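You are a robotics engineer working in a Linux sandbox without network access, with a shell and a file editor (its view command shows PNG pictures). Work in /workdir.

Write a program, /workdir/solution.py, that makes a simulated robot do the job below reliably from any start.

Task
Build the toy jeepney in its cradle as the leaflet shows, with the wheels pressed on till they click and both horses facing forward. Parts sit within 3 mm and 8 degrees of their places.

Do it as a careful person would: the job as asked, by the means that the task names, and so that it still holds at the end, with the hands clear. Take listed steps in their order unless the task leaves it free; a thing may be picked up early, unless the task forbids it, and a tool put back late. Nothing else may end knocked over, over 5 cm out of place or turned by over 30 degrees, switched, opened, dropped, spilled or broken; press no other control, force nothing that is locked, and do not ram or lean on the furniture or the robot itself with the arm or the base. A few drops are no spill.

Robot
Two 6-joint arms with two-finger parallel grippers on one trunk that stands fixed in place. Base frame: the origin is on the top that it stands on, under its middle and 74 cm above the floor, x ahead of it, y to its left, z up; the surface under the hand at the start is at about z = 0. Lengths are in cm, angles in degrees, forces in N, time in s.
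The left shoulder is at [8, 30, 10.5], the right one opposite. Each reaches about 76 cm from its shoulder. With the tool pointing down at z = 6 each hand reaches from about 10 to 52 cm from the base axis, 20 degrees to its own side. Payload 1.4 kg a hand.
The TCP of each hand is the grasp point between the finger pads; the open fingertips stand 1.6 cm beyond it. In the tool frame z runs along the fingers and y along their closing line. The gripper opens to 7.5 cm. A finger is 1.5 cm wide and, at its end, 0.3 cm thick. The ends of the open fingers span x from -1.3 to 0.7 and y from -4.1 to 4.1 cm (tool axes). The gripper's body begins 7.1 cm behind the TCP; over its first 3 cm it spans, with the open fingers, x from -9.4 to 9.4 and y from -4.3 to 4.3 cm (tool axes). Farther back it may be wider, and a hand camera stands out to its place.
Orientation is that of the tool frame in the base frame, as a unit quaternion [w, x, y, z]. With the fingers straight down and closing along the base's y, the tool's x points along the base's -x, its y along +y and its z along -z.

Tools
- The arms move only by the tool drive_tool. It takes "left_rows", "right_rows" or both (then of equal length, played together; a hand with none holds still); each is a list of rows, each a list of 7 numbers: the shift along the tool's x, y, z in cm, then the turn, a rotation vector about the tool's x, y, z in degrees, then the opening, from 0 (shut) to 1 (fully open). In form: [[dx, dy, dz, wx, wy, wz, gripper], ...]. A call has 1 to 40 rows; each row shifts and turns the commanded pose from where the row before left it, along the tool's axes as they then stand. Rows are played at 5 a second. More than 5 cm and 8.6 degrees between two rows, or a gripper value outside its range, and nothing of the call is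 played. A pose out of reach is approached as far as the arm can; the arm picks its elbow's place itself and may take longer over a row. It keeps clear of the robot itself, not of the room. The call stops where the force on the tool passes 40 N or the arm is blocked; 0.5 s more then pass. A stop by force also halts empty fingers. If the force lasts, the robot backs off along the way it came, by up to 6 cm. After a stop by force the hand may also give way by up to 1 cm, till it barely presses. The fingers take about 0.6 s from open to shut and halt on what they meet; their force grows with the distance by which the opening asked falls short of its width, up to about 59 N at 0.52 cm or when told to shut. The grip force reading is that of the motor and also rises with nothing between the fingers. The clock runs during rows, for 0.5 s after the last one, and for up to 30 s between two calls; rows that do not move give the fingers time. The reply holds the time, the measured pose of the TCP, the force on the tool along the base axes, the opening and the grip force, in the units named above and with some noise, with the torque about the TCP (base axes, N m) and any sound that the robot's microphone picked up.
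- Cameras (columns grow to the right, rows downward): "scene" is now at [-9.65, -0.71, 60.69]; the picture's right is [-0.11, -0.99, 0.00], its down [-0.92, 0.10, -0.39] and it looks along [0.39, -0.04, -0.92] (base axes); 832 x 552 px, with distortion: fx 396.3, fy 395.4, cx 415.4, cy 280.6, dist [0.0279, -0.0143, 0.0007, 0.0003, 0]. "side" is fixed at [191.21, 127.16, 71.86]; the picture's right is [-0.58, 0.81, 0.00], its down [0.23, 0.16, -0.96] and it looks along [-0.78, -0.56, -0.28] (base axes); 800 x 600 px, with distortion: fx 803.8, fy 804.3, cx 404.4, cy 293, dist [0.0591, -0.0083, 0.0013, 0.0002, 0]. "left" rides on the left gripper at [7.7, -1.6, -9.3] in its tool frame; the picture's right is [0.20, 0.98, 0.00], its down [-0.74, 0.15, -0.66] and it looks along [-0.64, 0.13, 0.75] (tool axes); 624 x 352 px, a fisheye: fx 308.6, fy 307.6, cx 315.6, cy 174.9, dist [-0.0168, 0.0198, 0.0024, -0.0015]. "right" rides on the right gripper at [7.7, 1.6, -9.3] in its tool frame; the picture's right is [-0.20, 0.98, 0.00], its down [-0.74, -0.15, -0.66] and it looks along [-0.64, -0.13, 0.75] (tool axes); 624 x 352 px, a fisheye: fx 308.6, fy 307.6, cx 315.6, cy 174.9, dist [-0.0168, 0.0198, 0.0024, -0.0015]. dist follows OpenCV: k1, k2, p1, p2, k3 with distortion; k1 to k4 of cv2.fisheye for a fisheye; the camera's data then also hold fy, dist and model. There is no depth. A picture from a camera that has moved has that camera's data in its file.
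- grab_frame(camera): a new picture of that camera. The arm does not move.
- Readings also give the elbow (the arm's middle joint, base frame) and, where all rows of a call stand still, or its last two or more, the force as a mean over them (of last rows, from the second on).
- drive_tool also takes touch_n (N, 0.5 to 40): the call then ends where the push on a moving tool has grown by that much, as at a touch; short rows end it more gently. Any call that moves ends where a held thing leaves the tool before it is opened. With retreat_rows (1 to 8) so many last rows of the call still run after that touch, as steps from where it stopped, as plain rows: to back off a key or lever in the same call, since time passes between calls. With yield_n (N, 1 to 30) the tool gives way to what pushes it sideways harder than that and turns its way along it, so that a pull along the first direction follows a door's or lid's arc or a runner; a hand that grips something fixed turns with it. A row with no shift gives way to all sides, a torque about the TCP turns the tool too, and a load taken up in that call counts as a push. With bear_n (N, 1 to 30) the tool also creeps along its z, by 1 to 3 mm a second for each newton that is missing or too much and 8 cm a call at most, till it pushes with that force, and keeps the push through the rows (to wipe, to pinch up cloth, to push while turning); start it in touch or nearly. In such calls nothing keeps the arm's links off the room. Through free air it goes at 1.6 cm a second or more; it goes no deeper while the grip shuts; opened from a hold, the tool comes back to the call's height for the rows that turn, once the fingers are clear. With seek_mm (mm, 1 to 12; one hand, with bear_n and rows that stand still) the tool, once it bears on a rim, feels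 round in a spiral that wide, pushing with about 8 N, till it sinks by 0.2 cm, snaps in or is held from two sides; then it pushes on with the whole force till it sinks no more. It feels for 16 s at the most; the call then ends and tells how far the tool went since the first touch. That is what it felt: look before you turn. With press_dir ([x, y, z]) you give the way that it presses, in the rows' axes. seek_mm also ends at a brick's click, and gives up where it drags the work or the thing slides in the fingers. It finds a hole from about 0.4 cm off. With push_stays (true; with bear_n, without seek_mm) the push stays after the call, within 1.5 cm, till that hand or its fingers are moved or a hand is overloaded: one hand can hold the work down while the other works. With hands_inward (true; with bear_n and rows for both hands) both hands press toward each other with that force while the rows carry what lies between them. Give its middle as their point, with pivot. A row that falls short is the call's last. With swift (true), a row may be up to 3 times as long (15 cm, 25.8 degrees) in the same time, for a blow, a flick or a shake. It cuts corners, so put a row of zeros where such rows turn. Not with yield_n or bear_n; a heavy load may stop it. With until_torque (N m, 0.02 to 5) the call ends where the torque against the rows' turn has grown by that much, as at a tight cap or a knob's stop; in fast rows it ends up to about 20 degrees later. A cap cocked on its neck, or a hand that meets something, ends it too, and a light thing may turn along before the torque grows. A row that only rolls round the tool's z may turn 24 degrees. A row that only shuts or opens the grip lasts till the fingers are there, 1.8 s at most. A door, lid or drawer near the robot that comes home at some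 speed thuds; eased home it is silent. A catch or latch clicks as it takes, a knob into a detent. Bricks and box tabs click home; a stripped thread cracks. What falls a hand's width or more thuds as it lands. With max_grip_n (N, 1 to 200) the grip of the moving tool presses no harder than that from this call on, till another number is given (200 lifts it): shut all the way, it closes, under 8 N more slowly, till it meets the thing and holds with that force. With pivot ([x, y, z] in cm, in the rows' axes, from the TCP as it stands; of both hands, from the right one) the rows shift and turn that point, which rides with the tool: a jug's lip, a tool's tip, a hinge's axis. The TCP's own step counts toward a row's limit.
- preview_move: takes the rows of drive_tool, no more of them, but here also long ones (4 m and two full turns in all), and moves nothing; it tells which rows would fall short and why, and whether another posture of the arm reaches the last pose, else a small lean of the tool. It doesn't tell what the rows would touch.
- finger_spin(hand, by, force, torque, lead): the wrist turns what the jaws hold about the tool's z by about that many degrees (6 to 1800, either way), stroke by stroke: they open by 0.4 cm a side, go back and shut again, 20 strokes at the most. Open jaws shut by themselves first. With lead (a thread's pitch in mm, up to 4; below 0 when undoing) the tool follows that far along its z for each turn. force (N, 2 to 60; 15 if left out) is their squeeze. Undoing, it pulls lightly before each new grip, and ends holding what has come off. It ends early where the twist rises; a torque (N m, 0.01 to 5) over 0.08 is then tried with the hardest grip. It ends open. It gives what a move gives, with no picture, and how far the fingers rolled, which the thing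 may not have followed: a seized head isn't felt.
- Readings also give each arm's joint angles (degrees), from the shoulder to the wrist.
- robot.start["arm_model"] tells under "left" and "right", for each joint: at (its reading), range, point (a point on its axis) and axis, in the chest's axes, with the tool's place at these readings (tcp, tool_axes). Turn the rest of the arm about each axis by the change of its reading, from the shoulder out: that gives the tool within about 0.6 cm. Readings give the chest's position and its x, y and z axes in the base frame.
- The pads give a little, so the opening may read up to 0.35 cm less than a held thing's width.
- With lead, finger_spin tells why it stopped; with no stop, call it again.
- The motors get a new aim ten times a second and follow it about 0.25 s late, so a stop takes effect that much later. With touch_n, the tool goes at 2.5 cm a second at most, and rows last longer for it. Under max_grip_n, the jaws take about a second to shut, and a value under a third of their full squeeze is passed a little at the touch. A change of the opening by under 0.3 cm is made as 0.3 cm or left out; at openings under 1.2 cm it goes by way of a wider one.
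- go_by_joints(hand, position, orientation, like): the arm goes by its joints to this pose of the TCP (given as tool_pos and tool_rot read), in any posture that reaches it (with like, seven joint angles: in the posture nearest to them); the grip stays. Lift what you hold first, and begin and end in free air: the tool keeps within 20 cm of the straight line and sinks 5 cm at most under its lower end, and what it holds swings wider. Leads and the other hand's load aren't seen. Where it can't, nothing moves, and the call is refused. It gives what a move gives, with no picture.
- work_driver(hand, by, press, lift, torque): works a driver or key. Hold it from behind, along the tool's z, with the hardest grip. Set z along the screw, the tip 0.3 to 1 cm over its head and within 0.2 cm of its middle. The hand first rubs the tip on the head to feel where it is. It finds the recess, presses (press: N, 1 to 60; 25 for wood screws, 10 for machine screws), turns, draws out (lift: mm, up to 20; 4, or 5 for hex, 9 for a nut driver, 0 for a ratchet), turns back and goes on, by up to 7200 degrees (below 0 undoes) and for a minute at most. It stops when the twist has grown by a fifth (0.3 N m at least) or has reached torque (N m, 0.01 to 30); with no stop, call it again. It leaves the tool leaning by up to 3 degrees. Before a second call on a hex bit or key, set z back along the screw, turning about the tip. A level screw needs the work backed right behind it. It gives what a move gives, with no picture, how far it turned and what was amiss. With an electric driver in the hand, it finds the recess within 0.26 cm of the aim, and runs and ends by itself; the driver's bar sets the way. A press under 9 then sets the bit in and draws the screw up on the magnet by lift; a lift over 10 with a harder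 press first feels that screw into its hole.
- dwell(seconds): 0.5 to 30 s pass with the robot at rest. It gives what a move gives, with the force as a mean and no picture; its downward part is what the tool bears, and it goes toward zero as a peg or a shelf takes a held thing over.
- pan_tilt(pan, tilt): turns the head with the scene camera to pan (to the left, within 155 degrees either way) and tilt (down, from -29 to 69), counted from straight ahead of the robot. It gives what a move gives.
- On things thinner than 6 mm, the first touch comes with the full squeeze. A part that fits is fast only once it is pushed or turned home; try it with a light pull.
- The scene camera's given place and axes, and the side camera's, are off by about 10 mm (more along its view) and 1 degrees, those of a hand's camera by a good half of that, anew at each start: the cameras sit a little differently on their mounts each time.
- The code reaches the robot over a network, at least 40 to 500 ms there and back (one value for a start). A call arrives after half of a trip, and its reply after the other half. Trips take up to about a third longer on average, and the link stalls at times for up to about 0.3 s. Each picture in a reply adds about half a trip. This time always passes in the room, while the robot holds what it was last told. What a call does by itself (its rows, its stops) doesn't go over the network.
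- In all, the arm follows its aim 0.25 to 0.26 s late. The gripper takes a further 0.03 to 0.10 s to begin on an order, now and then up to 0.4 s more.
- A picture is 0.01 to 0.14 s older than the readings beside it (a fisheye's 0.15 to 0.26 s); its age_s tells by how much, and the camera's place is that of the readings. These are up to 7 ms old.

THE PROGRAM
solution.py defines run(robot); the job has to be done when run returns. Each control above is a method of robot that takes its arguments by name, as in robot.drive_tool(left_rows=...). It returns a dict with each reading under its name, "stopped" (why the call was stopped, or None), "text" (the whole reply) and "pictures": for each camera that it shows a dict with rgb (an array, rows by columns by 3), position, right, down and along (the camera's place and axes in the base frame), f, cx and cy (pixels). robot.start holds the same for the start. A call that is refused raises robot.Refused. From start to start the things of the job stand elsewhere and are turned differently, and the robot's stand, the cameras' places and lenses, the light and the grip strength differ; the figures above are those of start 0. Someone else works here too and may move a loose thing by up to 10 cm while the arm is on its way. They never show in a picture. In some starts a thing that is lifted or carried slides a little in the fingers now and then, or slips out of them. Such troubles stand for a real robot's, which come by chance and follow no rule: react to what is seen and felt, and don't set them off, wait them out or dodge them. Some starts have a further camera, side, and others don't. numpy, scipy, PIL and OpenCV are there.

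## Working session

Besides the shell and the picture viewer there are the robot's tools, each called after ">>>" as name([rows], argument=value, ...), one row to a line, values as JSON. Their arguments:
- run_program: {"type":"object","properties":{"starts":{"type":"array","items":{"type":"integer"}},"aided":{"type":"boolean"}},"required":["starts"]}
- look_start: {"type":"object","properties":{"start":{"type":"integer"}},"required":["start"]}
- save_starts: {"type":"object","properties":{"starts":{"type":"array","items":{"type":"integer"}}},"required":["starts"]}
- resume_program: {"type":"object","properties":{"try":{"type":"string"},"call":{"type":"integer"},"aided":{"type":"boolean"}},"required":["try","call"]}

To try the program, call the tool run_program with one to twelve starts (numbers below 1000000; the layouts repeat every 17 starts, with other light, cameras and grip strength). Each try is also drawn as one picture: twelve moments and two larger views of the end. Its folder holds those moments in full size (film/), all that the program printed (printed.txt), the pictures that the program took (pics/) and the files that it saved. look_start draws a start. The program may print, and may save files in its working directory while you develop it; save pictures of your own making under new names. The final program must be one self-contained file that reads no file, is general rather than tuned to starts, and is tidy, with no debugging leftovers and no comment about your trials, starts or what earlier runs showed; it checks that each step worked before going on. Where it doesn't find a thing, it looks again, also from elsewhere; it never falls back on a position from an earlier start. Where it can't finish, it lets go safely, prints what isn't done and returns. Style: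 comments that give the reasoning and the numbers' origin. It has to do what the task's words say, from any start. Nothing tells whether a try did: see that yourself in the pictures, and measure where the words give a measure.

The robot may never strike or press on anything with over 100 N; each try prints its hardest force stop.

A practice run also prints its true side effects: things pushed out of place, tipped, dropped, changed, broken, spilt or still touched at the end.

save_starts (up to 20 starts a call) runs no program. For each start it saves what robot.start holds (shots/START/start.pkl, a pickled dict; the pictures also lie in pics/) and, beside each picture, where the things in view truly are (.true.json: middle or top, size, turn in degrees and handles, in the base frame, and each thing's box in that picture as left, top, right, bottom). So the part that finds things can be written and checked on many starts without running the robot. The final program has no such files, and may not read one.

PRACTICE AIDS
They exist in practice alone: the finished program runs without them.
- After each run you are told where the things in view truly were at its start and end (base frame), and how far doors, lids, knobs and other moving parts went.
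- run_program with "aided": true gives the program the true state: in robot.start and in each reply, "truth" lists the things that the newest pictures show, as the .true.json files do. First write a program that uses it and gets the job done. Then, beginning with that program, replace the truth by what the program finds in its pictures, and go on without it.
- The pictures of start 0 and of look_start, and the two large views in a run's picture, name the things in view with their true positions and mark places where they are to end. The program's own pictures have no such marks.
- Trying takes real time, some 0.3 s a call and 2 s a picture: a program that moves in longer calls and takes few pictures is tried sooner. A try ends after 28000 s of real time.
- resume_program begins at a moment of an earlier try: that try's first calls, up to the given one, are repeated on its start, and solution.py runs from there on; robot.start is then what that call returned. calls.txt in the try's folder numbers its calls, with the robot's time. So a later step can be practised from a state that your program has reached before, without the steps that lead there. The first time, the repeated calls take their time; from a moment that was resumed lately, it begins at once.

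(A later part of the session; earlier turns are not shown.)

```bash
cd /workdir; cat src/n_builder.py
```

```text
# ----------------------------------------------------------------------------------------------
# The work.
# ----------------------------------------------------------------------------------------------
JUST_GRIPPED = spread((0.06, 0.03, 0.05), (0.7, 1.5, 0.7))
JUST_LEFT = spread((0.12, 0.1, 0.18), (1.5, 2, 1.5))
CARRIED = spread((0.05, 0.005, 0.04), (0.1, 1, 0.1))
TOUCHED = spread((0.06, 0.06, 0), (0, 0, 0.4))      # the play of the chassis in its cradle
PECKS = 15          # a part mostly goes in at the first or second
EASY_REACH = 62     # cm from an arm's foot; a grip reaches 68 cm at most, and then only at a slant


class Builder(Scout):
    def __init__(self, robot):
        super().__init__(robot)
        self.failed, self.dragged = [], collections.defaultdict(list)

    # ---- Taking a part ----

    def sight(self, arm, part):
        """Makes sure that the part, and the board that it may be in, are where they were."""
        before, found = part.pose, self.look(arm, part)
        for thing in part.chain:
            if found[thing] is False and thing is not self.chassis:
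                thing.lost = True
                raise Setback(f"the {thing.kind} is not where it was")
        if np.linalg.norm(untwist(inv(before) @ part.pose) / spread(2.5, 25)) > 1:
            raise Setback(f"the {part.kind} has been moved")

    def approach(self, arm, part, aim, opening):
        """Goes to the pose aim(), which follows the part. A part that may have been moved or is
        known only roughly is first looked at from higher up."""
        doubt = np.trace(self.world.belief.doubt(self.world.belief.between(arm.hand, part)[1])[:3, :3])
        if part.holder is None or doubt > 0.4 ** 2:
            for higher in (shift(5 * UP) @ aim(), shift(2 * UP) @ aim() @ shift(0, 0, -5)):
                q, room = arm.hand.posture(higher)
                if room > 0 and Space(self.world, arm.hand, max(opening, 4)).clearance(q)[0] > 1:
                    arm.travel(q, max(opening, 4))
                    self.sight(arm, part)
                    break
        q, room = arm.hand.posture(aim())
        if room < -1 * DEG:
            raise Setback("out of reach")
        arm.travel(q, opening)
        self.sight(arm, part)

    def pick(self, move):
        arm, part, opening = self.use(move.hand), move.part, move.opening

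        def aim(back=0):
            return part.pose @ move.grip @ move.skew @ shift(0, 0, -back)
        self.approach(arm, part, lambda: arm.stood_off(aim()), opening)
        arm.settle(arm.stood_off(aim()), 0.6)
        arm.glide(aim(STAND_OFF / 2))
        self.sight(arm, part)
        arm.settle(aim(STAND_OFF / 2), 0.3)
        if arm.glide(aim(), 0.7) or arm.miss(aim()) > 0.8:
            arm.glide(arm.stood_off(aim()))
            raise Setback(f"something is in the way of the {part.kind}")
        arm.open_to(0)
        trace("gripped", self, arm, move)
        # The pads give a little. A horse that is taken lengthwise may be met at its tail or its rump.
        if abs(arm.width - move.width + 0.1) > (0.6 if part.kind == "horse" and move.width > 1 else 0.4):
            arm.let_go(opening)
            part.loosen(NUDGED[0])
            part.lost = not self.look(arm, part)[part]
            raise Setback(f"the fingers did not close on the {part.kind}")
        arm.held_width = arm.width
        askew = spread((0.15, 0, 0.15), (0, 4, 0)) * np.linalg.norm(rotvec(move.skew[:3, :3])) / (15 * DEG)
        part.gripped_by(arm.hand, move.grip, JUST_GRIPPED + askew)
        if np.linalg.norm(arm.force) > 9:
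            arm.relax()
        arm.glide(shift(LIFT) @ arm.hand.pose, 0.5)
        self.look(arm, part)

    def drag(self, part):
        """Draws a far part nearer, pressing on its edge with about 5 N, or first clears the way for
        that. False if there is no call for it, or no means."""
        place, skin = part.pose[:3, 3], apply(part.pose, part.shape.skin)
        hand = min(self.arms, key=lambda hand: np.linalg.norm(hand.links.foot - place))
        if part.holder is not None or np.linalg.norm(hand.links.foot - place) < EASY_REACH or len(self.dragged[part]) > 5:
            return False
        gain, touch, pull = plan_drag(self.world, hand, part, self.dragged[part])
        way = unit(hand.links.foot - place)
        blockers = [thing for cm in range(2, 8) for thing in self.waiting(part)
                    if gaps(skin + cm * way, np.zeros(len(skin)), [(thing.shape, thing.pose)]).min() < 0.8]
        if gain < 3.5 and blockers and (self.clear_away(blockers[0], [place, place + 6 * way]) or self.drag(blockers[0])):
            return True
        if not gain:
            return False
        arm = self.use(hand)
        self.dragged[part].append(touch[:3, 3])
        trace("drag", gain, (part.pose @ touch)[:3, 3], pull, untwist(touch))
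        self.approach(arm, part, lambda: shift(2.5 * UP + 1.5 * unit(pull)) @ part.pose @ touch, 0)
        arm.glide(shift(0.8 * UP) @ part.pose @ touch)
        self.sight(arm, part)
        arm.settle(shift(0.6 * UP) @ part.pose @ touch, 0.2)
        down = arm.line_to(part.pose @ touch, 0.4)
        along = arm.line_to(shift(pull) @ part.pose @ touch, 0.6, down[-1])
        up = arm.line_to(shift(pull + 3 * UP) @ part.pose @ touch, 1.0, along[-1])
        arm.play(down + [arm.leading(T, -5 * UP) for T in down[-1:] * 3 + along] + up)
        part.local, part.lost = shift(pull) @ part.local, True
        return True

    # ---- Setting it down ----

    def turned_to_suit(self, arm, seat):
        """The seat, with the held part turned the way that suits the hand best; None if none does."""
        part = arm.load
        turns = same_looking_turns(part.kind)
        cost = pose_costs(Space(self.world, arm.hand, OPEN, [part], other_parked=True),
                          seat_pose(seat) @ turns @ inv(part.local), arm.width + SPARE_TO_LEAVE, way_out_of(seat))
        return seat._replace(local=seat.local @ turns[cost.argmin()]) if np.isfinite(cost.min()) else None

    def place(self, arm, seat):
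        """Brings the held part into the seat, looking and feeling; it is still held at the end."""
        part, seating = arm.load, Seating(arm, seat)
        watch, above = [part] + [seat.holder] * (seat.holder is not None), seating.depth + 0.35
        q, room = arm.hand.postures(np.array([shift(up * UP) @ seating.aim(gap)
                                              for gap, up in ((above + 0.65, 0.8), (1.5, 3), (1.5, 0))]))
        arm.travel(q[np.argmax(np.minimum(Space(self.world, arm.hand, arm.width).clearance(q), 0.4) - (room < 0))])
        part.loosen(CARRIED)
        self.look(arm, *watch)
        arm.glide(seating.aim(above), 0.6)
        if seat.holder is None:
            seating.lower(-0.8)     # till it meets the table, whose height is known less well than a seat's
            return
        self.look(arm, *watch)
        arm.settle(seating.aim(above - 0.05), 0.11)
        trace("hover", self, arm, seat)
        for count in range(1, PECKS + 1):
            if seating.peck():
                return
            if count % 3 == 0:
                arm.play(seating.lifted())
                part.loosen(CARRIED)
                seat.holder.loosen(TOUCHED)
                self.look(arm, *watch)
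        raise Setback(f"the {part.kind} does not go into its place")

    def release(self, arm, seat):
        """Lets go, draws back, and tells whether the part sits in its seat."""
        part, clicked = arm.load, abs(way_out_of(seat) @ UP) < 0.5
        if seat.holder is None:
            part.hand_to(None, spread((0.1, 0.1, 0.15), 2))
        else:
            part.put(seat.holder, seat.local, IN_SLOT if clicked else JUST_LEFT)
            seat.holder.loosen(TOUCHED)
        arm.let_go(arm.width + SPARE_TO_LEAVE + 0.1)
        if clicked:
            self.look(arm)
            return True
        sits = self.sits(part, seat, arm.shoot())
        part.lost |= sits is None
        return sits

    def sits(self, part, seat, shot):
        """Whether the part is in its seat with all its foot down; None if no picture tells. A long
        part may rest on a rim with one end, 0.74 cm up; if this picture can't rule that out, others
        are taken. The roof's place along the body shows only from the side, and has to be within
        half the tolerance, as it carries the sign."""
        foot, verdicts, eyes = np.vstack(part.shape.solids[0][:2])[::2] * (1, 1, 0), [], []
        is_roof = part is self.roof and seat.holder is not None
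        for k in range(3):
            verdicts.append(self.study(shot, part)[part])
            trace("left", self, part, seat)
            if any(verdicts) and seat.holder is None:
                return True
            if any(verdicts) and k >= is_roof:
                T, rows = self.world.belief.between(seat.holder, part)
                step, off = untwist(inv(seat.local) @ T), np.abs(apply(inv(seat.local) @ T, foot) - foot)
                heights = np.c_[np.tile(UP, (len(foot), 1)), np.cross(foot, UP)] @ rows
                doubt = 1.5 * np.sqrt(self.world.belief.doubt(heights).diagonal()) * (k < 2)
                trace("corners", off[:, 2], doubt, off[:, :2].max(0))
                if (off[:, 2] + doubt).max() < 0.37 and off[:, :2].mean(0).max() < 0.27 and abs(step[0]) * is_roof < 0.14:
                    part.put(seat.holder, seat.local @ flat(step[0], step[1], step[5]), IN_SLOT)
                    return True
            if k < 2:
                eyes.append(shot.hand.camera.pose[:3, 3])
                shot = self.view(apply(part.pose, part.shape.centre), [part], eyes, part.pose[:3, 1] if is_roof else None)
        part.lost = not any(verdicts) and verdicts.count(False) > 1
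        return False if any(verdicts) or part.lost else None

    # ---- The steps ----

    def carry_out(self, move):
        """Makes a move; gives the seat in which the part then sits."""
        trace("move", self, move)
        arm, part = self.arms[move.hand], move.part
        self.failed.append(move)        # until it has worked
        if arm.load is not part:
            self.pick(move)
        turned = self.turned_to_suit(arm, move.seat)
        if turned is None:
            raise Setback(f"the {part.kind} sits in the fingers otherwise than planned")
        self.place(arm, turned)
        if not self.release(arm, turned):
            raise Setback(f"the {part.kind} does not sit right")
        self.failed.pop()
        return move.seat

    def waiting(self, besides):
        """The parts that are not yet built in."""
        return [thing for thing in self.world.things if thing.known and thing.kind in FACES and thing is not besides
                and thing.holder in (None, *self.boards.values())]

    def clear_away(self, part, places):
        """Makes a move that takes the part away from these places, or else gives False."""
        move = Planner(self.world, part, keep_off=places, failed=self.failed).to_stop()
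        if np.isfinite(move.cost):
            self.carry_out(move)
        return np.isfinite(move.cost)

    def in_the_way(self, part, seat):
        """The waiting part, nearest first, without which this one could be taken and set in place."""
        places = np.array([part.pose[:3, 3], seat_pose(seat)[:3, 3]])

        def distance(thing):
            return cKDTree(apply(thing.pose, thing.shape.skin)).query(places)[0].min()
        near = sorted((thing for thing in self.waiting(part) if distance(thing) < 16), key=distance)

        def possible(without):
            planner = Planner(self.world, part, without)
            return np.isfinite(planner.take.min() + planner.leaves(seat).min())
        if near and not possible(()) and possible(near):
            return next((thing for thing in near if possible([thing])), near[0])
        return None

    def take_stock(self, needed):
        for thing in self.world.things:
            if not thing.known and all(link.known for link in thing.chain[:-1]):
                if thing in needed or thing not in self.missing:
                    self.search(thing)
                if thing in needed and not thing.known:
                    raise Impasse(f"the {thing.kind} was not found")

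    def advance(self, part, seat):
        """Does the next thing that brings the part nearer to its seat. True once it sits there."""
        held = next((arm.load for arm in self.arms.values() if arm.load), None)
        if held is None:
            self.take_stock(part.chain + seat.holder.chain)
        places = [seat_pose(seat)[:3, 3], part.pose[:3, 3]]
        if held in (None, part):
            planner = Planner(self.world, part, failed=self.failed)
            if planner.take.min() > 6 and self.drag(part):
                return False
            move = planner.next_move(seat)
            if np.isfinite(move.cost):
                return self.carry_out(move) is seat
        other = held or self.in_the_way(part, seat)
        if not (other and (self.clear_away(other, places) or self.drag(other))):
            part.lost = held is None
            raise Impasse(f"there is no way to bring the {part.kind} to its place")
        return False

    def mount(self, part, seat):
        """Gives up after many tries, or when no plan is found thrice, with a fresh look in between."""
        reason, impasses = "it took too many moves", 0
        for _ in range(18):
            try:
                if self.advance(part, seat):
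                    return
            except Setback as setback:
                reason = str(setback)
                trace("SETBACK", reason)
                impasses += isinstance(setback, Impasse)
                if impasses == 3:
                    break
        raise Setback(reason)

    def make_good(self, part, seat):
        """Looks at a mounted part again, and sets it right if a later step has disturbed it."""
        part.loosen(JUST_LEFT)
        if self.sits(part, seat, self.view(apply(part.pose, part.shape.centre), [part])) is False:
            self.mount(part, seat)

    def clear_hands(self):
        """Sets down what is still held, and parks the arms."""
        for arm, _ in itertools.product(self.arms.values(), range(3)):
            with contextlib.suppress(Setback):
                if arm.load:
                    self.clear_away(arm.load, [])
                if np.abs(arm.q - arm.hand.parking).max() > 0.1:
                    arm.travel(arm.hand.parking)

    def steps(self):
        """The leaflet's steps: each part with its seat."""
        def on(holder, x, y, z):
            return Seat(holder, shift(x, y, z), LIFT)
        chassis, stock = self.chassis, self.stock
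        steps = [(stock[side][k], Seat(chassis, flat(x, side * 5.05, (1 - side) * np.pi / 2, AXLE_Z), np.array([0, side * 1.5, 0])))
                 for side in (1, -1) for k, x in enumerate(AXLES_X)]
        steps += [(bench, on(chassis, 5.7, side * 1.95, DECK)) for bench, side in zip(self.benches, SIDES)]
        steps += [(stock[1][4], on(chassis, -4.39, 0, DECK)), (self.bonnet, on(chassis, -8.76, 0, DECK))]
        steps += [(stock[side][2], on(chassis, 4.19, side * 3.55, DECK)) for side in SIDES]
        steps += [(self.roof, on(chassis, 3.3, 0, 10.41)), (self.sign, on(self.roof, -7.08, 0, 1.16))]
        return steps + [(stock[side][3], on(self.bonnet, -1.79, side * 1.6, 3.31)) for side in SIDES]


def run(robot):
    builder = Builder(robot)
    steps = builder.steps()
    # The last four parts sit loosely on top, where the hand goes on working: they are checked again.
    todo = [(builder.mount, *step) for step in steps] + [(builder.make_good, *step) for step in steps[-4:]]
    builder.survey()
    try:
        while todo:
            action, part, seat = todo[0]
            trace("step", builder, len(steps) + 4 - len(todo))
            action(part, seat)
            todo.pop(0)
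        print("The jeepney is built.")
    except Setback as setback:
        left = [part.kind for action, part, _ in todo if action == builder.mount] or [todo[0][1].kind]
        print(f"Stopped, as {setback}. Not in place: {', '.join(left)}.")
    builder.clear_hands()
```

```bash
cd /workdir; cat src/h_arm.py src/g_plan.py
```

```text
# ----------------------------------------------------------------------------------------------
# Driving an arm.
# ----------------------------------------------------------------------------------------------
STAND_OFF = 4.5     # cm along the fingers from which a grip is begun, and to which the hand leaves


class Setback(Exception):
    """A step did not work out; the caller looks again and makes a new plan."""


class Impasse(Setback):
    """There is no plan to be made."""


def between_poses(A, B, cm, degrees):
    """Poses from A (left out) to B in a straight line, in steps no greater than these."""
    step = untwist(inv(A) @ B)
    count = int(max(np.linalg.norm(step[:3]) / cm, np.linalg.norm(step[3:]) / (degrees * DEG))) + 1
    return [A @ twist(step * (k + 1) / count) for k in range(count)]


class Arm:
    """Rows move the commanded pose, which is not read back: it is reckoned here."""
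    GIVE = np.array([0.2, 0.2, 0.2, 3.0, 3.0, 3.0]) * DEG / 100     # how the joints yield, per N cm

    def __init__(self, robot, world, hand):
        self.robot, self.world, self.hand, self.name = robot, world, hand, hand.name
        self.clicks = 0
        self.read(robot.start)
        self.command, self.opening, self.held_width = self.reading, OPEN, 0

    def read(self, reply):
        self.reply, self.reading = reply, quaternion_pose(reply, self.name)
        self.q, self.width = self.hand.links.inverse(self.reading)[0][0], reply[self.name + "_width"]
        self.clicks += "heard: snap" in reply["text"]
        self.to_present()

    def to_present(self):
        self.hand.stand_at(self.q, self.width)

    @property
    def load(self):
        return next((thing for thing in self.world.things if thing.known and thing.holder is self.hand), None)

    @property
    def force(self):
        return np.array(self.reply[self.name + "_ft_force"])

    @property
    def lead(self):
        """The step from the reading to the command; it makes up for the joints' sag and friction."""
        return untwist(inv(self.reading) @ self.command)

    def in_free_air(self):
        """Here the lead is small. If it seems great, a stop has put the reckoning off."""
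        if np.linalg.norm(self.lead / spread(1.5, 3)) > 1:
            self.command = self.reading

    def play(self, poses):
        """One row for each pose (of the readings), and a row at rest. Tells why it stopped, if so."""
        path = [self.command]
        for T in [*poses, None]:
            path += between_poses(path[-1], path[-1] if T is None else T, 4.95, 8.5)
        steps = [untwist(inv(A) @ B) for A, B in zip(path, path[1:])]
        rows = [[*map(float, np.r_[step[:3], step[3:] / DEG]), float(self.opening / OPEN)] for step in steps]
        for k in range(0, len(rows), 40):
            try:
                self.read(self.robot.drive_tool(**{self.name + "_rows": rows[k:k + 40]}))
            except self.robot.Refused as refusal:
                raise Setback(f"a move was refused ({refusal})") from refusal
            stopped = self.reply["stopped"]
            self.command = self.reading if stopped else path[min(k + 40, len(rows))]
            trace("play", self, rows[k:k + 40], {})
            if self.load and self.width < self.held_width / 2:
                self.load.fall()
                raise Setback("a part slipped out of the fingers")
            if stopped:
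                return stopped
        return None

    def open_to(self, width):
        self.opening = min(width, OPEN)
        self.play([self.command])

    def command_for(self, T, lead):
        q, room = self.hand.posture(T)
        if room < -2 * DEG:
            raise Setback("out of reach")
        return self.hand.links.forward(q)[0][0] @ twist(lead)

    def line_to(self, T, pace, start=None):
        """Commands that lead straight to a true pose at `pace` cm a row, keeping the present lead."""
        return between_poses(self.command if start is None else start, self.command_for(T, self.lead), pace, 4 * pace)

    def glide(self, T, pace=1.0):
        return self.play(self.line_to(T, pace))

    def stood_off(self, T):
        """The pose drawn back along the fingers, as far as the joints allow."""
        poses = [T @ shift(0, 0, -share * STAND_OFF) for share in (1, 0.75, 0.5)]
        return next((X for X in poses if self.hand.posture(X)[1] > 0.5 * DEG), poses[-1])

    def let_go(self, width):
        """Opens and draws back. A row that only opens lasts till the fingers are open."""
        self.opening = min(width, OPEN)
        self.play([self.command, *self.line_to(self.stood_off(self.hand.pose), 0.8)])

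    def miss(self, T):
        """How far (cm) the fingers are from a true pose; a turn counts at 5 cm of lever."""
        step = untwist(inv(self.hand.pose) @ T)
        return np.linalg.norm(step[:3]) + 5 * np.linalg.norm(step[3:])

    def settle(self, T, within=0.08):
        """Friction leaves the arm up to 2 mm short; a second or third go makes that up."""
        for _ in range(3):
            if self.miss(T) > within and self.glide(T):
                raise Setback("the arm was stopped")

    def leading(self, command, force, step=np.zeros(6)):
        """The command, changed so that the pads push harder by `force` (N, base axes) and the tool
        makes a small `step`. The wrist yields by some 10 degrees under 25 N: it has to lead by that."""
        links, force = self.hand.links, self.reading[:3, :3].T @ force
        by_joint = links.jacobian(self.q)
        lead = np.linalg.solve(by_joint, step) + self.GIVE * (by_joint.T @ np.r_[force, np.cross(PAD, force)])
        return links.forward(links.inverse(command)[0][0] + lead)[0][0]

    def lean(self, newtons, way, unloaded):
        """Pushes with this force along `way`, and brings the tool back to the line and the attitude
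        of the reading `unloaded`. One call gets most of the way there."""
        gone = (apply(self.reading, PAD) - apply(unloaded, PAD)) @ way
        more = (newtons + way @ self.force) * way
        goal = self.leading(self.command, more, untwist(inv(self.reading) @ shift(gone * way) @ unloaded))
        return self.play(between_poses(self.command, goal, 0.7, 2.5))

    def relax(self):
        """Takes the command's lead back, so that the tool no longer pushes."""
        self.play(between_poses(self.command, self.reading, 1.6, 5))

    def travel(self, goal, opening=None):
        """Goes to a posture by a free way, the slower the nearer it passes things."""
        widest = max(self.width, opening or 0)
        space = Space(self.world, self.hand, widest)
        found = space.route(self.q, goal, 1.2) or space.route(self.q, goal, 0.4)
        if found is None:
            raise Setback("no free way")
        q, clear = found
        T = self.hand.links.forward(q)[0]
        lengths = np.linalg.norm(np.diff(T[:, :3, 3], axis=0), axis=1)
        angles = Rotation.from_matrix(T[:-1, :3, :3].transpose(0, 2, 1) @ T[1:, :3, :3]).magnitude()
        pace = np.clip(0.3 + 0.2 * np.minimum(clear[:-1], clear[1:]), 0.3, 1)
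        rows = np.r_[0, np.cumsum(np.maximum(lengths / 4.6, angles / (7.8 * DEG)) / pace + 1e-6)]
        marks = np.linspace(0, rows[-1], int(rows[-1]) + 2)[1:]
        self.opening = self.opening if opening is None else min(opening, OPEN)
        if self.play(self.hand.links.forward(np.stack([np.interp(marks, rows, joint) for joint in q.T], 1))[0]):
            raise Setback("the arm was stopped")
        self.in_free_air()

    def shoot(self):
        self.in_free_air()
        reply = self.robot.grab_frame(camera=self.name)
        self.clicks += "heard: snap" in reply["text"]
        return Shot(self.hand, self.q, self.width, View(reply["pictures"][self.name], self.hand.tints))


# ----------------------------------------------------------------------------------------------
# Room to move. The arm is a set of balls, and paths are sought among postures that keep clear.
# ----------------------------------------------------------------------------------------------
FAR = 4.0                           # clearances beyond this are of no interest
FOLDS = np.array([(0, 85, 78), (-20, 90, 80), (-37, 104, 82)]) * DEG     # shoulder, elbow, pitch; the hand is high
RANDOM = np.random.default_rng(0)
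# The leaflet stands at the table's back edge; the wall rises there.
# Till the leaflet is found, all the room behind the jeepney is shunned.
WALL_BEHIND = Shape([box(11, 60, -150, 150, 0, 100, ANY)])
BEHIND_JEEPNEY = Shape([prism([(17, 0), (60, 0), (60, 28), (31, 28)], 1, -32, 26, ANY), box(37, 60, -150, 150, 0, 100, ANY)])


def finger_section(z):
    """The back edge (x) and the inner and outer faces (y) of the hull round a finger."""
    return [np.interp(-z, (-1.6, 6.0), ends) for ends in ((-0.8, -9.8), (0, 0.2), (0.29, 2.4))]


@functools.lru_cache(maxsize=64)
def hand_balls(width, camera_side):
    """Rows of (x, y, z, radius) in the tool frame. The farther from the tips, the more to spare."""
    balls = []
    for z in (1.45, 1.05, 0.6, 0.1, -0.5, -1.2, -2.0, -3.0, -4.1, -5.4):
        back, inner, outer = finger_section(z)
        r = (outer - inner) / 2
        balls += [(x, s * (width / 2 + inner + r), z, r + 0.04 * (1.45 - z)) for s in SIDES
                  for x in np.linspace(back + 1.8 * r, 0.54 - r, 3 if z > -2.5 else 4)]
    slides = max(4.3, width / 2 + 2.6) - 1.2
    balls += [(x, y, -7.2, 1.7) for x in (-8.6, -5.9, -3.2, -0.5) for y in np.linspace(-slides, slides, 4)]
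    balls += [(x, y, -8.6, 1.8) for x in (-8.1, -0.5) for y in (-3.1, 0, 3.1)]
    balls += [(-4.4, 0, z, 3.6) for z in (-11, -14, -17, -20)]
    balls += [(x, camera_side * (x + 1.5) / 5.8, -12.1 + 0.23 * x, 1.0) for x in (0.5, 2.3, 4.1, 5.9)]
    return np.array(balls + [(8.4, camera_side * 1.7, -10.2, 1.7)])


def arm_balls(hand, q, width, load=None):
    """Centres (postures x balls x 3) and radii of the whole arm; `load` is points in the tool frame."""
    T, joints, swing_axis = hand.links.forward(q + hand.bias(hand.q))
    balls = hand_balls(round(width, 1), np.sign(hand.camera.local[1, 3]))
    if load is not None:
        balls = np.vstack([balls, np.c_[load, np.zeros(len(load))]])
    centres = [balls[:, :3] @ T[:, :3, :3].transpose(0, 2, 1) + T[:, None, :3, 3],
               joints[:, 3:] + np.array([4, 7.5])[:, None] * swing_axis[:, None]]
    for link, shares in enumerate([(0.6, 0.8, 1), (0.2, 0.4, 0.6, 0.8, 1)]):
        centres.append(joints[:, link, None] + np.array(shares)[:, None] * np.diff(joints, axis=1)[:, link, None])
    return apply(twist(hand.errors[12:18]), np.concatenate(centres, 1)), np.r_[balls[:, 3], 3.8, 3.8, [5.0] * 8]


def gaps(P, radii, bodies):
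    """How far balls stay from the bodies."""
    gap = np.full(len(P), FAR)
    lo, hi = P.min(0) - FAR - radii.max(), P.max(0) + FAR + radii.max()
    for shape, T in bodies:
        centre = apply(T, shape.centre)
        if (centre + shape.radius < lo).any() or (centre - shape.radius > hi).any():
            continue
        local = apply(inv(T), P)
        outside = np.abs(local - shape.centre) - (shape.hi.max(0) - shape.centre)
        near = np.flatnonzero(np.maximum(np.maximum(outside[:, 0], outside[:, 1]), outside[:, 2]) - radii < gap)
        for part in np.array_split(near, len(near) // 4000 + 1):
            gap[part] = np.minimum(gap[part], shape.distance(local[part]) - radii[part])
    return gap


class Space:
    """Where one arm may go at this opening, with the thing that it holds, among the other things."""

    def __init__(self, world, hand, width, without=(), other_parked=False):
        held = [t for t in world.things if t.known and t.chain[0].holder is hand and t.chain[0] not in without]
        self.hand, self.width = hand, width
        self.load = np.vstack([apply(inv(hand.pose) @ t.pose, t.shape.skin) for t in held]) if held else None
        self.bodies = world.obstacles([*without, *held])
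        self.bodies += [(shape, t.pose) for kind, shape in (("leaflet", WALL_BEHIND), ("chassis", BEHIND_JEEPNEY))
                        for t in world.things if t.placed and t.kind == kind][:1]
        other = next(h for h in world.hands.values() if h is not hand)
        centres, radii = arm_balls(other, (other.parking if other_parked else other.q)[None], OPEN)
        self.other = cKDTree(centres[0, radii > 0.9])

    def clearance(self, q):
        centres, radii = arm_balls(self.hand, np.atleast_2d(q), self.width, self.load)
        gap = gaps(centres.reshape(-1, 3), np.tile(radii, len(centres)), self.bodies).reshape(len(centres), -1)
        big = radii > 0.9
        to_other = self.other.query(centres[:, big], distance_upper_bound=15)[0] - radii[big] - 5
        return np.c_[gap, to_other, centres[..., 2] - radii].min(1)

    def postures_near(self, poses):
        """Postures for the poses; a joint that would pass its limit stays short of it."""
        links = self.hand.links
        return np.clip(self.hand.postures(np.array(poses))[0], links.low + 0.04, links.high - 0.04)

    def exits(self, q):
        """Postures through which to leave q: raised, drawn back along the fingers, or folded up."""
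        T = self.hand.pose_at(q)
        inward = unit((self.hand.links.foot - T[:3, 3]) * (1, 1, 0))
        poses = [shift(up * UP + back * inward) @ T for up in (2.5, 6, 11) for back in (0, up / 2)]
        poses += [T @ shift(0, 0, -back) for back in (4, 9)]
        return [*self.postures_near(poses), *(np.r_[q[0], fold, 0, q[5]] for fold in FOLDS)]

    def side_exits(self, q):
        """More of them: raised to any side, or folded up with the hand rolled."""
        sides = [(np.cos(a), np.sin(a), 2) for a in np.arange(0, 360, 60) * DEG]
        poses = [shift(np.multiply(side, far)) @ self.hand.pose_at(q) for side in sides for far in (1.2, 3.5)]
        return [*self.postures_near(poses), *(np.r_[q[0], fold, 0, roll * DEG] for fold in FOLDS for roll in (-90, 0, 90))]

    def route(self, start, goal, margin):
        """Postures close together from start to goal, and their clearances; None if there is no way.
        Near either end, the margin shrinks to what that end has."""
        ends = np.array([start, goal])
        at_ends, places = self.clearance(ends), self.hand.links.forward(ends)[0][:, :3, 3]

        @functools.lru_cache(maxsize=None)
        def leg(i, j):
            q = np.linspace(nodes[i], nodes[j], int(cost[i, j] / 1.5) + 2)
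            away = np.linalg.norm(self.hand.links.forward(q)[0][:, None, :3, 3] - places, axis=2)
            need = np.minimum(margin, (at_ends - 0.1 + 0.2 * away).min(1))
            if self.hand.links.room(q).min() < min(0, self.hand.links.room(ends).min()) - 0.01:
                return None
            if (self.clearance(q[::4]) < need[::4]).any():
                return None
            clear = self.clearance(q)
            return (q, clear) if (clear >= need).all() else None

        nodes = ends
        for exits in (self.exits, self.side_exits, lambda q: np.repeat(self.exits(q), 3, 0) + RANDOM.normal(0, 0.3, (33, 6))):
            more = np.vstack([exits(q) for q in ends])
            more = more[(self.hand.links.room(more) > 0.02) & (self.clearance(more) > min(margin, at_ends.min() - 0.1))]
            nodes = np.vstack([nodes, more])
            leg.cache_clear()
            cost = np.linalg.norm((nodes[:, None] - nodes) * (45, 45, 35, 25, 20, 15), axis=2) + 2
            while True:
                total, before = dijkstra(cost, indices=1, return_predecessors=True)
                if np.isinf(total[0]):
                    break
                i, legs = 0, []
                while i != 1 and leg(i, before[i]):
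                    legs.append(leg(i, before[i]))
                    i = before[i]
                if i == 1:
                    return [np.concatenate(part) for part in zip(*legs)]
                cost[i, before[i]] = cost[before[i], i] = np.inf
        return None
```

```bash
cd /workdir; cat src/i_grips.py src/j_planner.py
```

```text
# ----------------------------------------------------------------------------------------------
# Grips. A grip is the tool's pose in a part's frame. Grips that differ only by a turn under
# which the part looks the same form a family: any member may take it and any other set it down.
# ----------------------------------------------------------------------------------------------
def off_centre(spot, axis, offsets, cost):
    """Spots to either side, for a part that lies flat: the tips then stay above the table. They
    stand 0.7 cm beyond the spot, and 1 cm at a slant."""
    return [(np.add(spot, side * by * np.eye(3)[axis]), cost + by) for side in SIDES for by in offsets]


# Per kind: closing axis, width there, and pairs of (where the pads go, extra cost).
FACES = {
    "wheel": [(0, 4.36, [((0, 0.15, 0), 0), *off_centre((0, 0, 0), 1, [0.5], 0.5)])],
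    "bench": [(1, 1.5, [((0, 0, 1.65), 0), ((-2.2, 0, 1.65), 0.5), ((-4.2, 0, 1.65), 1.5), ((-3.5, 0, 0.9), 2)])],
    "bonnet": [(1, 5.46, [((0, 0, 2.2), 0), ((-2, 0, 2.3), 0.7), ((2, 0, 2.3), 0.7)])],
    "roof": [(1, 3.86, [((1.3, 0, 2.15), 0), ((-1.2, 0, 2.15), 0.3)])],
    "panel": [(1, 0.66, [((x, 0, 5.0), (x / 5) ** 2) for x in (0, -3.6, 3.6, -6.6, 6.6)])],
    "windscreen": [(0, 0.66, [((0, y, 5.0), abs(y) / 4) for y in (0, -2.3, 2.3)]), (1, 6.06, [((0, 0, 4.6), 0.8)])],
    "sign": [(0, 0.66, [((0, 0, 1.7), 0)]), (1, 5.12, [((0, 0, 1.7), 0.8)])],
    "horse": [(1, 0.58, [((-0.05, 0, 1.95), 0), ((-0.9, 0, 2.6), 1.0)])],
}
# More of them for a part that has tumbled.
EDGES = {
    "bench": [(2, 2.12, off_centre((-3.5, 0, 1.06), 1, [0.35], 2) + off_centre((0, 0, 1.06), 1, [0.35], 1.5))],
    "panel": [(2, 6.17, off_centre((-4.5, 0, 3.08), 1, [0.55, 0.8], 2.5) + off_centre((4.5, 0, 3.08), 1, [0.55, 0.8], 2.5))],
    "windscreen": [(1, 6.06, off_centre((0, 0, 3.2), 0, [0.55, 0.8], 2.5))],
    "sign": [(1, 5.12, off_centre((0, 0, 1.7), 0, [0.55, 0.8], 2.5))],
    "horse": [(0, 2.47, off_centre((0.18, 0, 1.7), 1, [0.55, 0.8], 4))],
}
SPARE_TO_TAKE, SPARE_TO_LEAVE = 1.2, 0.7    # cm that the fingers open beyond the part's width
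LIFT = 1.5 * UP     # frees a part from any slot or peg, with 0.7 cm to spare

# A place for a part: its pose in a holder's frame (None: the table), and the shift that frees it.
Seat = collections.namedtuple("Seat", "holder local way_out")


def seat_pose(seat):
    return seat.local if seat.holder is None else seat.holder.pose @ seat.local


def way_out_of(seat):
    return seat.way_out if seat.holder is None else seat.holder.pose[:3, :3] @ seat.way_out


def same_looking_turns(kind):
    if kind == "wheel":
        return np.array([pose(rot([0, a, 0])) for a in np.arange(0, 360, 15) * DEG])
    return np.array([np.eye(4)] + [flat(0, 0, np.pi)] * (kind in ("bench", "sign")))


@functools.lru_cache(maxsize=None)
def grips_on(kind, tumbled):
    """Rows of (pose, width, extra cost), for every tilt at which the hand keeps clear of the part."""
    rows = []
    for (axis, width, spots), sign in itertools.product(FACES[kind] + EDGES.get(kind, []) * tumbled, SIDES):
        closing, fingers = sign * np.eye(3)[axis], np.eye(3)[axis - 1]
        balls = hand_balls(round(min(width + 0.6, OPEN), 1), 0)
        for (spot, cost), tilt in itertools.product(spots, np.arange(0, 360, 10) * DEG):
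            T = pose(np.c_[np.cross(closing, fingers), closing, fingers] @ rot([0, tilt, 0]), spot) @ shift(-PAD)
            if (SHAPES[kind].distance(apply(T, balls[:, :3])) > balls[:, 3] - 0.05).all():
                rows.append((T, width, cost))
    return rows


class Grips:
    """All grips on a part, family after family; if it is in a hand, that grip comes first."""

    def __init__(self, part):
        rows = [(inv(part.local), part.holder.width, 0)] if isinstance(part.holder, Hand) else []
        poses, widths, costs = map(np.array, zip(*rows, *grips_on(part.kind, part.tumbled)))
        turns = same_looking_turns(part.kind)
        self.size, self.pose = len(turns), (turns @ poses[:, None]).reshape(-1, 4, 4)
        self.width, self.cost = np.repeat(widths, self.size), np.repeat(costs, self.size)

    def best_in_family(self, costs):
        """For each grip (last axis), the least cost among the members of its family."""
        return np.repeat(costs.reshape(*costs.shape[:-1], -1, self.size).min(-1), self.size, axis=-1)


def skewed(X, lean, turn, below):
    """For tool poses X, the step that leans the closing line and turns it about the upright, about
    points that lie `below` the pads."""
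    up, steps = X[:, 2, :3], np.tile(np.eye(4), (len(X), 1, 1))
    leaned, pivot = Rotation.from_rotvec(lean * DEG * np.cross(up, (0, 1, 0))), PAD - below[:, None] * up
    turned = Rotation.from_rotvec(turn * DEG * up) * leaned
    steps[:, :3, :3], steps[:, :3, 3] = turned.as_matrix(), pivot - turned.apply(pivot)
    return steps


def straddles(shape, T, opening):
    """Whether the open fingers can come to the pose T, in a part's frame, without touching it."""
    balls = hand_balls(round(opening, 1), 0)
    balls = np.vstack([balls[balls[:, 2] > -5] - (0, 0, back, 0) for back in (0, 1.5)])
    return (shape.distance(apply(T, balls[:, :3])) - balls[:, 3]).min() > 0.2


def pose_costs(space, X, openings, way_out):
    """The cost (inf: impossible) of working at tool poses X: the hand has to come and go along its
    fingers at that opening, and to make the shift `way_out`. Upright and roomy is cheap."""
    cost, openings = np.full(len(X), np.inf), np.minimum(np.broadcast_to(openings, len(X)), OPEN)
    hand, possible = space.hand, X[:, 2, 2] < -0.3
    for space.width in np.unique(openings[possible]):
        i = np.flatnonzero(possible & (openings == space.width))
        clear, room = np.full(len(X), FAR), np.full(len(X), np.inf)
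        for back, out in ((0, 0), (STAND_OFF / 2, 0), (0, 1), (STAND_OFF, 0)):
            q, to_limits = hand.postures(shift(out * way_out) @ X[i] @ shift(0, 0, -back))
            room[i] = np.minimum(room[i], to_limits)
            if back < STAND_OFF:        # at a pinch, half the stand-off will do
                i, q = i[to_limits > 1 * DEG], q[to_limits > 1 * DEG]
            if len(i):
                clear[i] = np.minimum(clear[i], space.clearance(q))
            i = i[clear[i] > 0]
        cost[i] = 2 * (np.arccos(np.clip(-X[i, 2, 2], -1, 1)) ** 2 + ramp(room[i], 12 * DEG, 0) ** 2 +
                       ramp(clear[i], 0.6, 0) ** 2)
    return cost


# ----------------------------------------------------------------------------------------------
# Planning the next move of a part: straight to its seat, or by way of one or two stops, where
# it gets another grip or another hand. Costs are in about the risk of a tilt of 40 degrees.
# ----------------------------------------------------------------------------------------------
Move = collections.namedtuple("Move", "cost part hand grip width skew opening seat")

# Beyond the reach of a square grip, the fingers may close askew: the part then leans over and turns
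# on the spot (degrees) into line with the pads. A slot lets it lean, but its board would turn too.
SKEWS = sorted((abs(lean) / 4 + abs(turn) / 8, lean, turn)
               for lean in (0, -8, 8, -16, 16) for turn in (0, -5, 5, -10, 10, -20, 20, -30, 30, -45, 45))
TURN_IN_SLOT, STOP_COST = 10, 5
SIGHT = np.array([-0.6, 0, 0.8])        # from the hand's camera to the pads, in the tool frame
# The cost of standing a part upright on the table, where it may tip over.
TOP_HEAVY = {"wheel": 4, "panel": 4, "windscreen": 4, "horse": 3}


class Planner:
    def __init__(self, world, part, without=(), keep_off=(), failed=()):
        """`without` are things taken to be gone; stops are to be far from the places `keep_off`;
        grips and stops like those of the `failed` moves are dearer."""
        self.world, self.part, self.without, self.keep_off = world, part, [part, *without], keep_off
        self.grips, self.hands = Grips(part), list(world.hands.values())
        self.spaces = [Space(world, hand, OPEN, self.without, other_parked=True) for hand in self.hands]
        self.take, self.skew, self.opening = map(np.array, zip(*map(self.takes, self.spaces)))
        self.shunned, self.failed = np.zeros(self.take.shape), [move for move in failed if move.part is part]
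        for move in self.failed:
            unlike = np.linalg.norm((self.grips.pose - move.grip) * (3, 3, 3, 1), axis=(1, 2))
            self.shunned[self.hands.index(move.hand)] += 4 * ramp(unlike, 3, 1)
        if not isinstance(part.holder, Hand):
            self.take, self.shunned = self.take + self.shunned, 0

    def costs(self, space, T, spare=SPARE_TO_TAKE, way_out=LIFT):
        return pose_costs(space, T @ self.grips.pose, self.grips.width + spare, way_out)

    def takes(self, space):
        """For each grip, the cost of taking the part where it is, and the skew and opening for that."""
        grips, part = self.grips, self.part
        cost, skews, openings = np.full(len(grips.cost), np.inf), grips.pose.copy(), grips.width.copy()
        if isinstance(part.holder, Hand):
            cost[0] = 0 if part.holder is space.hand else np.inf
            return cost, skews, openings
        X = part.pose @ grips.pose
        # In a slot, the part has to lean about its foot, or it would push the board along.
        lever = (X[:, 2] @ np.r_[PAD, 1] - part.pose[2, 3] - 0.4) * (part.holder is not None)
        for extra, lean, turn in SKEWS[:1] if part.kind == "wheel" else SKEWS:
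            if part.holder is not None:
                extra += abs(turn) / 3 if abs(turn) <= TURN_IN_SLOT else np.inf
            # What costs much more than the best take can't win, not even if it spares a stop.
            i = np.flatnonzero((np.minimum(cost, cost.min() + STOP_COST + 3) > extra + grips.cost) & (X[:, 2, 2] < -0.3))
            if len(i):
                skew = skewed(X[i], lean, turn, lever[i])
                spare = SPARE_TO_TAKE + np.hypot(lean, turn) / 14 + np.round(2 * lever[i] * np.sin(abs(lean) * DEG), 1)
                opening = np.minimum(grips.width[i] + spare, OPEN)
                new = extra + grips.cost[i] + pose_costs(space, X[i] @ skew, opening, LIFT)
                for k in np.flatnonzero(new < cost[i]):
                    if not extra or straddles(part.shape, grips.pose[i[k]] @ skew[k], opening[k]):
                        cost[i[k]], skews[i[k]], openings[i[k]] = new[k], skew[k], opening[k]
        return cost, skews, openings

    def leaves(self, seat):
        """For each hand and grip, the cost of setting the part into the seat."""
        strays = [(thing.shape, thing.pose) for thing in self.world.things
                  if thing.known and thing.holder is None and thing not in self.without and thing.kind in FACES]
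        swept = np.vstack([apply(shift(out * way_out_of(seat)) @ seat_pose(seat), self.part.shape.skin) for out in (0, 0.7, 1.4)])
        if gaps(swept, np.zeros(len(swept)), strays).min() < 0.6:
            return np.full(self.take.shape, np.inf)
        return self.grips.best_in_family(self.poor_view(seat) + np.array([
            self.costs(space, seat_pose(seat), SPARE_TO_LEAVE, way_out_of(seat)) for space in self.spaces]))

    def poor_view(self, seat):
        """A camera that looks level can't tell how far the part is from a slot or a peg below it.
        That is worst for a bench, which has to meet two pegs at once."""
        sight = (seat_pose(seat) @ self.grips.pose)[:, 2, :3] @ SIGHT
        weight = 0 if seat.holder is None else {"wheel": 0, "bench": 10}.get(self.part.kind, 5)
        return weight * ramp(-sight, 0.5, 0.1)

    def best(self, total, seat):
        h, k = np.unravel_index(total.argmin(), total.shape)
        return Move(total[h, k], self.part, self.hands[h], self.grips.pose[k], self.grips.width[k],
                    self.skew[h, k], self.opening[h, k], seat)

    def next_move(self, seat):
        leave = self.leaves(seat)
        direct = self.best(self.take + self.shunned + leave, seat)
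        if direct.cost < STOP_COST + 2 or np.isinf(leave.min()):
            return direct
        return min(direct, self.to_stop(leave), key=lambda move: move.cost)

    def to_stop(self, leave=0):
        """The best move to a stop, if it costs `leave` to finish with each hand and grip. Stops on
        the table are first rated as if it were bare, and in full only once they seem best."""
        stops = self.slot_stops() + self.table_stops() if np.isfinite(self.take.min()) else []
        if not stops:
            return self.best(self.take + np.inf, None)
        stops, extra = [stop for stop, _ in stops], STOP_COST + np.array([cost for _, cost in stops], float)
        for move in self.failed:
            extra += [2 * (np.linalg.norm((seat_pose(stop) - seat_pose(move.seat))[:3, 3]) < 2) for stop in stops]
        bare = [Space(self.world, hand, OPEN, self.world.things, other_parked=True) for hand in self.hands]

        def rate(stop, spaces):
            return [self.costs(space, seat_pose(stop)) for space in spaces]
        exact = np.array([stop.holder is not None for stop in stops])
        work = np.array([rate(stop, self.spaces if full else bare) for stop, full in zip(stops, exact)], np.float32)
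        unseen = np.array([[self.poor_view(stop)] for stop in stops], np.float32)
        while True:
            down, up = self.grips.best_in_family(work + unseen), work + self.grips.cost
            last = extra + (up + leave).min((1, 2))
            onward = np.minimum(last, extra + (up + (down + last[:, None, None]).min(0)).min((1, 2)))
            total = self.take + down + onward[:, None, None]
            k = total.min((1, 2)).argmin()
            if exact[k] or np.isinf(total[k].min()):
                return self.best(total[k], stops[k])
            work[k], exact[k] = rate(stops[k], self.spaces), True

    def wanted_free(self, place):
        return any(np.linalg.norm(place[:2] - spot[:2]) < 10 + self.part.shape.radius for spot in self.keep_off)

    def slot_stops(self):
        """Empty slots in the boards, either way round. A panel also stands on end in a windscreen's."""
        kind, stops = self.part.kind, []
        for board in (thing for thing in self.world.things if thing.known and thing.kind.endswith("board")):
            others = [(thing.shape, thing.pose) for thing in self.world.things
                      if thing.known and thing not in (board, self.part)]
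            for slot_kind, T, _ in board_slots(1 if board.kind == "left board" else -1):
                ways = [np.eye(4)] * (slot_kind == kind)
                if (slot_kind, kind) == ("windscreen", "panel"):
                    ways = [flat(0, 0, np.pi / 2) @ resting(kind, (0, turn, 0)) for turn in (-90, 90)]
                place = apply(board.pose @ T, [(0, 0, 0.5)])
                if gaps(place, np.zeros(1), others)[0] > 0.8 and not self.wanted_free(place[0]):
                    stops += [(Seat(board, T @ flat(0, 0, yaw) @ way, LIFT), 1) for way in ways for yaw in (0, np.pi)]
        return stops

    def stances(self):
        """The ways of leaving the part on the table, with their costs. One that has tumbled may have
        to be turned over by stages; and at a pinch it is let go of just as it hangs, from close above."""
        part = self.part
        turns = [((0, 0, 0), TOP_HEAVY.get(part.kind, 0))] + [((0, 90, 0), 3)] * (part.kind == "bench")
        if part.kind == "wheel" or part.tumbled:
            turns += [(turn, 1) for turn in TUMBLED.get(part.kind, ())]
        stances = [(resting(part.kind, turn), cost) for turn, cost in turns]
        if isinstance(part.holder, Hand):
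            hanging = rotvec(rot([0, np.pi, 0]) @ part.local[:3, :3]) / DEG
            stances.append((shift(0.6 * UP) @ resting(part.kind, hanging), 15))
        return stances

    def table_stops(self):
        """Poses on bare table, in the best spots for each hand and for both together."""
        world, bodies, kind = self.world, self.world.bodies([self.part]), self.part.kind
        spots = np.array([(x, y, 1.0) for x in np.arange(-30, 70, 3) for y in np.arange(-50, 100, 3)])
        spots = spots[world.on_table(spots, 3) & (gaps(spots, np.zeros(len(spots)), bodies) > 2.5)]
        spots = spots[[not self.wanted_free(spot) for spot in spots]]
        elbow_room = cKDTree(np.vstack([apply(T, shape.skin) for shape, T in bodies])).query(spots)[0]
        # A hand works best 25 to 42 cm from its foot, and in front of the head's pole.
        awkward = np.array([np.maximum(np.abs(np.linalg.norm(spots - hand.links.foot, axis=1) - 33.5) - 8.5, 0)
                            for hand in self.hands]) + np.maximum(5 - spots[:, 0], 0)
        chosen = []
        for weights, count in (((0.5, 0), 5), ((0.5, 0.5), 3)):
            merit = np.minimum(elbow_room, 12) - weights @ awkward
            for _ in range(min(count, len(spots))):
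                chosen.append(merit.argmax())
                merit[np.linalg.norm(spots - spots[chosen[-1]], axis=1) < 5] -= 3
        skin, yaws = self.part.shape.skin[::3], np.arange(0, 360, 24) * DEG

        def comes_down_freely(T):
            swept = np.vstack([apply(T, skin) + up * UP for up in (0, 3.5)])
            return gaps(swept, np.zeros(len(swept)), bodies).min() > 2
        poses = [(flat(*spots[k, :2], yaw) @ stance, cost) for k in set(chosen) for stance, cost in self.stances()
                 for yaw in (yaws[:1] if kind == "wheel" and abs(stance[2, 1]) > 0.99 else yaws)]
        return [(Seat(None, T, LIFT), cost) for T, cost in poses if comes_down_freely(T)]


# ----------------------------------------------------------------------------------------------
# A part beyond the reach of any grip is drawn nearer. With the hand rolled on its side and nearly
# level, the shut fingers reach 7 cm farther than a grip does. On a flat top they would only slide,
# as they rub no harder than the table: their sloping underside has to lie on a far edge.
# ----------------------------------------------------------------------------------------------
CELL, CELLS = 0.2, 45       # height maps: cm a cell, and cells to either side of the part's middle
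GRID = np.stack(np.meshgrid(*[np.arange(-CELLS, CELLS + 1) * CELL] * 2, 0, indexing="ij"), -1)[:, :, 0]


def height_map(shape, T):
    rays = unit(GRID.reshape(-1, 3) - 1000 * UP)
    depth = shape.cast(apply(inv(T), 1000 * UP), rays @ T[:3, :3])[0]
    return np.maximum(1000 + depth * rays[:, 2], 0).reshape(GRID.shape[:2])


def resting_heights(heights, R):
    """Over each cell: the height of the tool point at which the shut fingers, turned by R, touch
    the part, and where (x, y) they touch it."""
    ring = np.concatenate([np.linspace(a, b, 25) for a, b in itertools.pairwise([(0, -1), (0, 1), (1, 1), (1, -1), (0, -1)])])
    points = np.vstack([np.c_[0.54 + (back - 0.54) * ring[:, 0], outer * ring[:, 1], np.full(len(ring), z)] @ R.T
                        for z in np.arange(1.6, -3, -0.08) for back, _, outer in [finger_section(z)]])
    points = points[np.argsort(points[:, 2])]
    cells, lowest = np.unique(np.rint(points[:, :2] / CELL).astype(int), axis=0, return_index=True)
    padded, n = np.pad(heights, CELLS), len(heights)
    touching = np.array([padded[i:i + n, j:j + n] - z for (i, j), z in zip(cells + CELLS, points[lowest, 2])], np.float32)
    return touching.max(0), GRID[..., :2] + cells[touching.argmax(0)] * CELL


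def chance_of_holding(resting_at, contact, way):
    """For each cell, the chance that the part follows a pull along `way`. The fingers should rise
    squarely along the pull, also if they come down 0.4 cm off, should have no drop beside them, and
    should pull in line with the part's middle. The weights come from a friction model of the parts."""
    slope = np.stack(np.gradient(cv2.blur(resting_at, (3, 3)), CELL), -1)
    rise = slope @ way
    square = rise / (np.linalg.norm(slope, axis=2) + 1e-6)
    merit = (1.3 * square + minimum_filter(square, 5).clip(0, 1) + 3 * minimum_filter(rise, 5).clip(0, 0.25)
             - 1.4 * np.minimum(resting_at - minimum_filter(resting_at, 5), 1)
             - 0.45 * np.abs(contact @ (way[1], -way[0])) - 0.3 * np.maximum(contact @ way, 0))
    return ((minimum_filter(rise, 3) > 0.12) & (minimum_filter(square, 3) > 0.4)) / (1 + np.exp(0.2 - merit))


def plan_drag(world, hand, part, tried):
    """How many cm nearer the part is likely to come, the tool's pose in the part's frame, and the
    shift to make. It shuns the spots (part's frame) that have been `tried`."""
    middle = apply(part.pose, part.shape.centre)
    frame = flat(*middle[:2], np.arctan2(*(middle - hand.links.foot)[1::-1]))     # x points away from the arm
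    heights, skin = height_map(part.shape, inv(frame) @ part.pose), apply(part.pose, part.shape.skin)
    pulls = []
    for turn in np.arange(-60, 61, 15) * DEG:
        way = -np.array([np.cos(turn), np.sin(turn), 0])
        free = [gaps(skin + cm * frame[:3, :3] @ way, np.zeros(len(skin)), world.obstacles([part])).min() > 0.8
                for cm in range(2, 10)]
        length = 1 + np.argmin([*free, False])
        pulls += [length * way] * int(length > 2)
    fresh = np.ones(heights.shape)
    for spot in tried:
        fresh *= 1 - 0.4 * ramp(np.linalg.norm((GRID - apply(inv(frame) @ part.pose, spot))[..., :2], axis=2), 2.5, 1)
    options = []
    for tilt, roll in itertools.product(range(50, 76, 5), (-105, -90, -75, -60, -30, 0, 30, 60, 75, 90, 105)):
        R = hand.links.forward([0, 0, np.pi / 2, (90 - tilt) * DEG, 0, roll * DEG])[0][0, :3, :3]
        resting_at, contact = resting_heights(heights, R)
        for pull in pulls:
            gain = -pull[0] * chance_of_holding(resting_at, contact, unit(pull[:2])) * fresh
            i, j = np.nonzero(gain > 0.5)
            X = np.tile(pose(R), (len(i), 1, 1))
            X[:, :3, 3] = np.c_[GRID[i, j, :2], resting_at[i, j]]
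            room = hand.postures(shift(1.5 * UP) @ frame @ X)[1]
            gain = gain[i, j] * (1 - 0.25 * ramp(room, 8 * DEG, 0)) * (room > 2 * DEG)
            options += [(gain[k], frame @ X[k], frame[:3, :3] @ pull) for k in np.argsort(-gain)[:6:2] if gain[k]]
    space, balls = Space(world, hand, 0, [part], other_parked=True), hand_balls(0, 0)
    for gain, X, pull in sorted(options, key=lambda option: -option[0]):
        q, room = hand.postures(np.array([shift(share * pull) @ X for share in np.linspace(0, 1, 6)]))
        lies_on_it = gaps(apply(shift(0.3 * UP) @ X, balls[:, :3]), balls[:, 3], [(part.shape, part.pose)]).min() < 0
        if room.min() > 1 * DEG and space.clearance(q).min() > 0.45 and not lies_on_it:
            return gain, inv(part.pose) @ X, pull
    return 0, None, None
```

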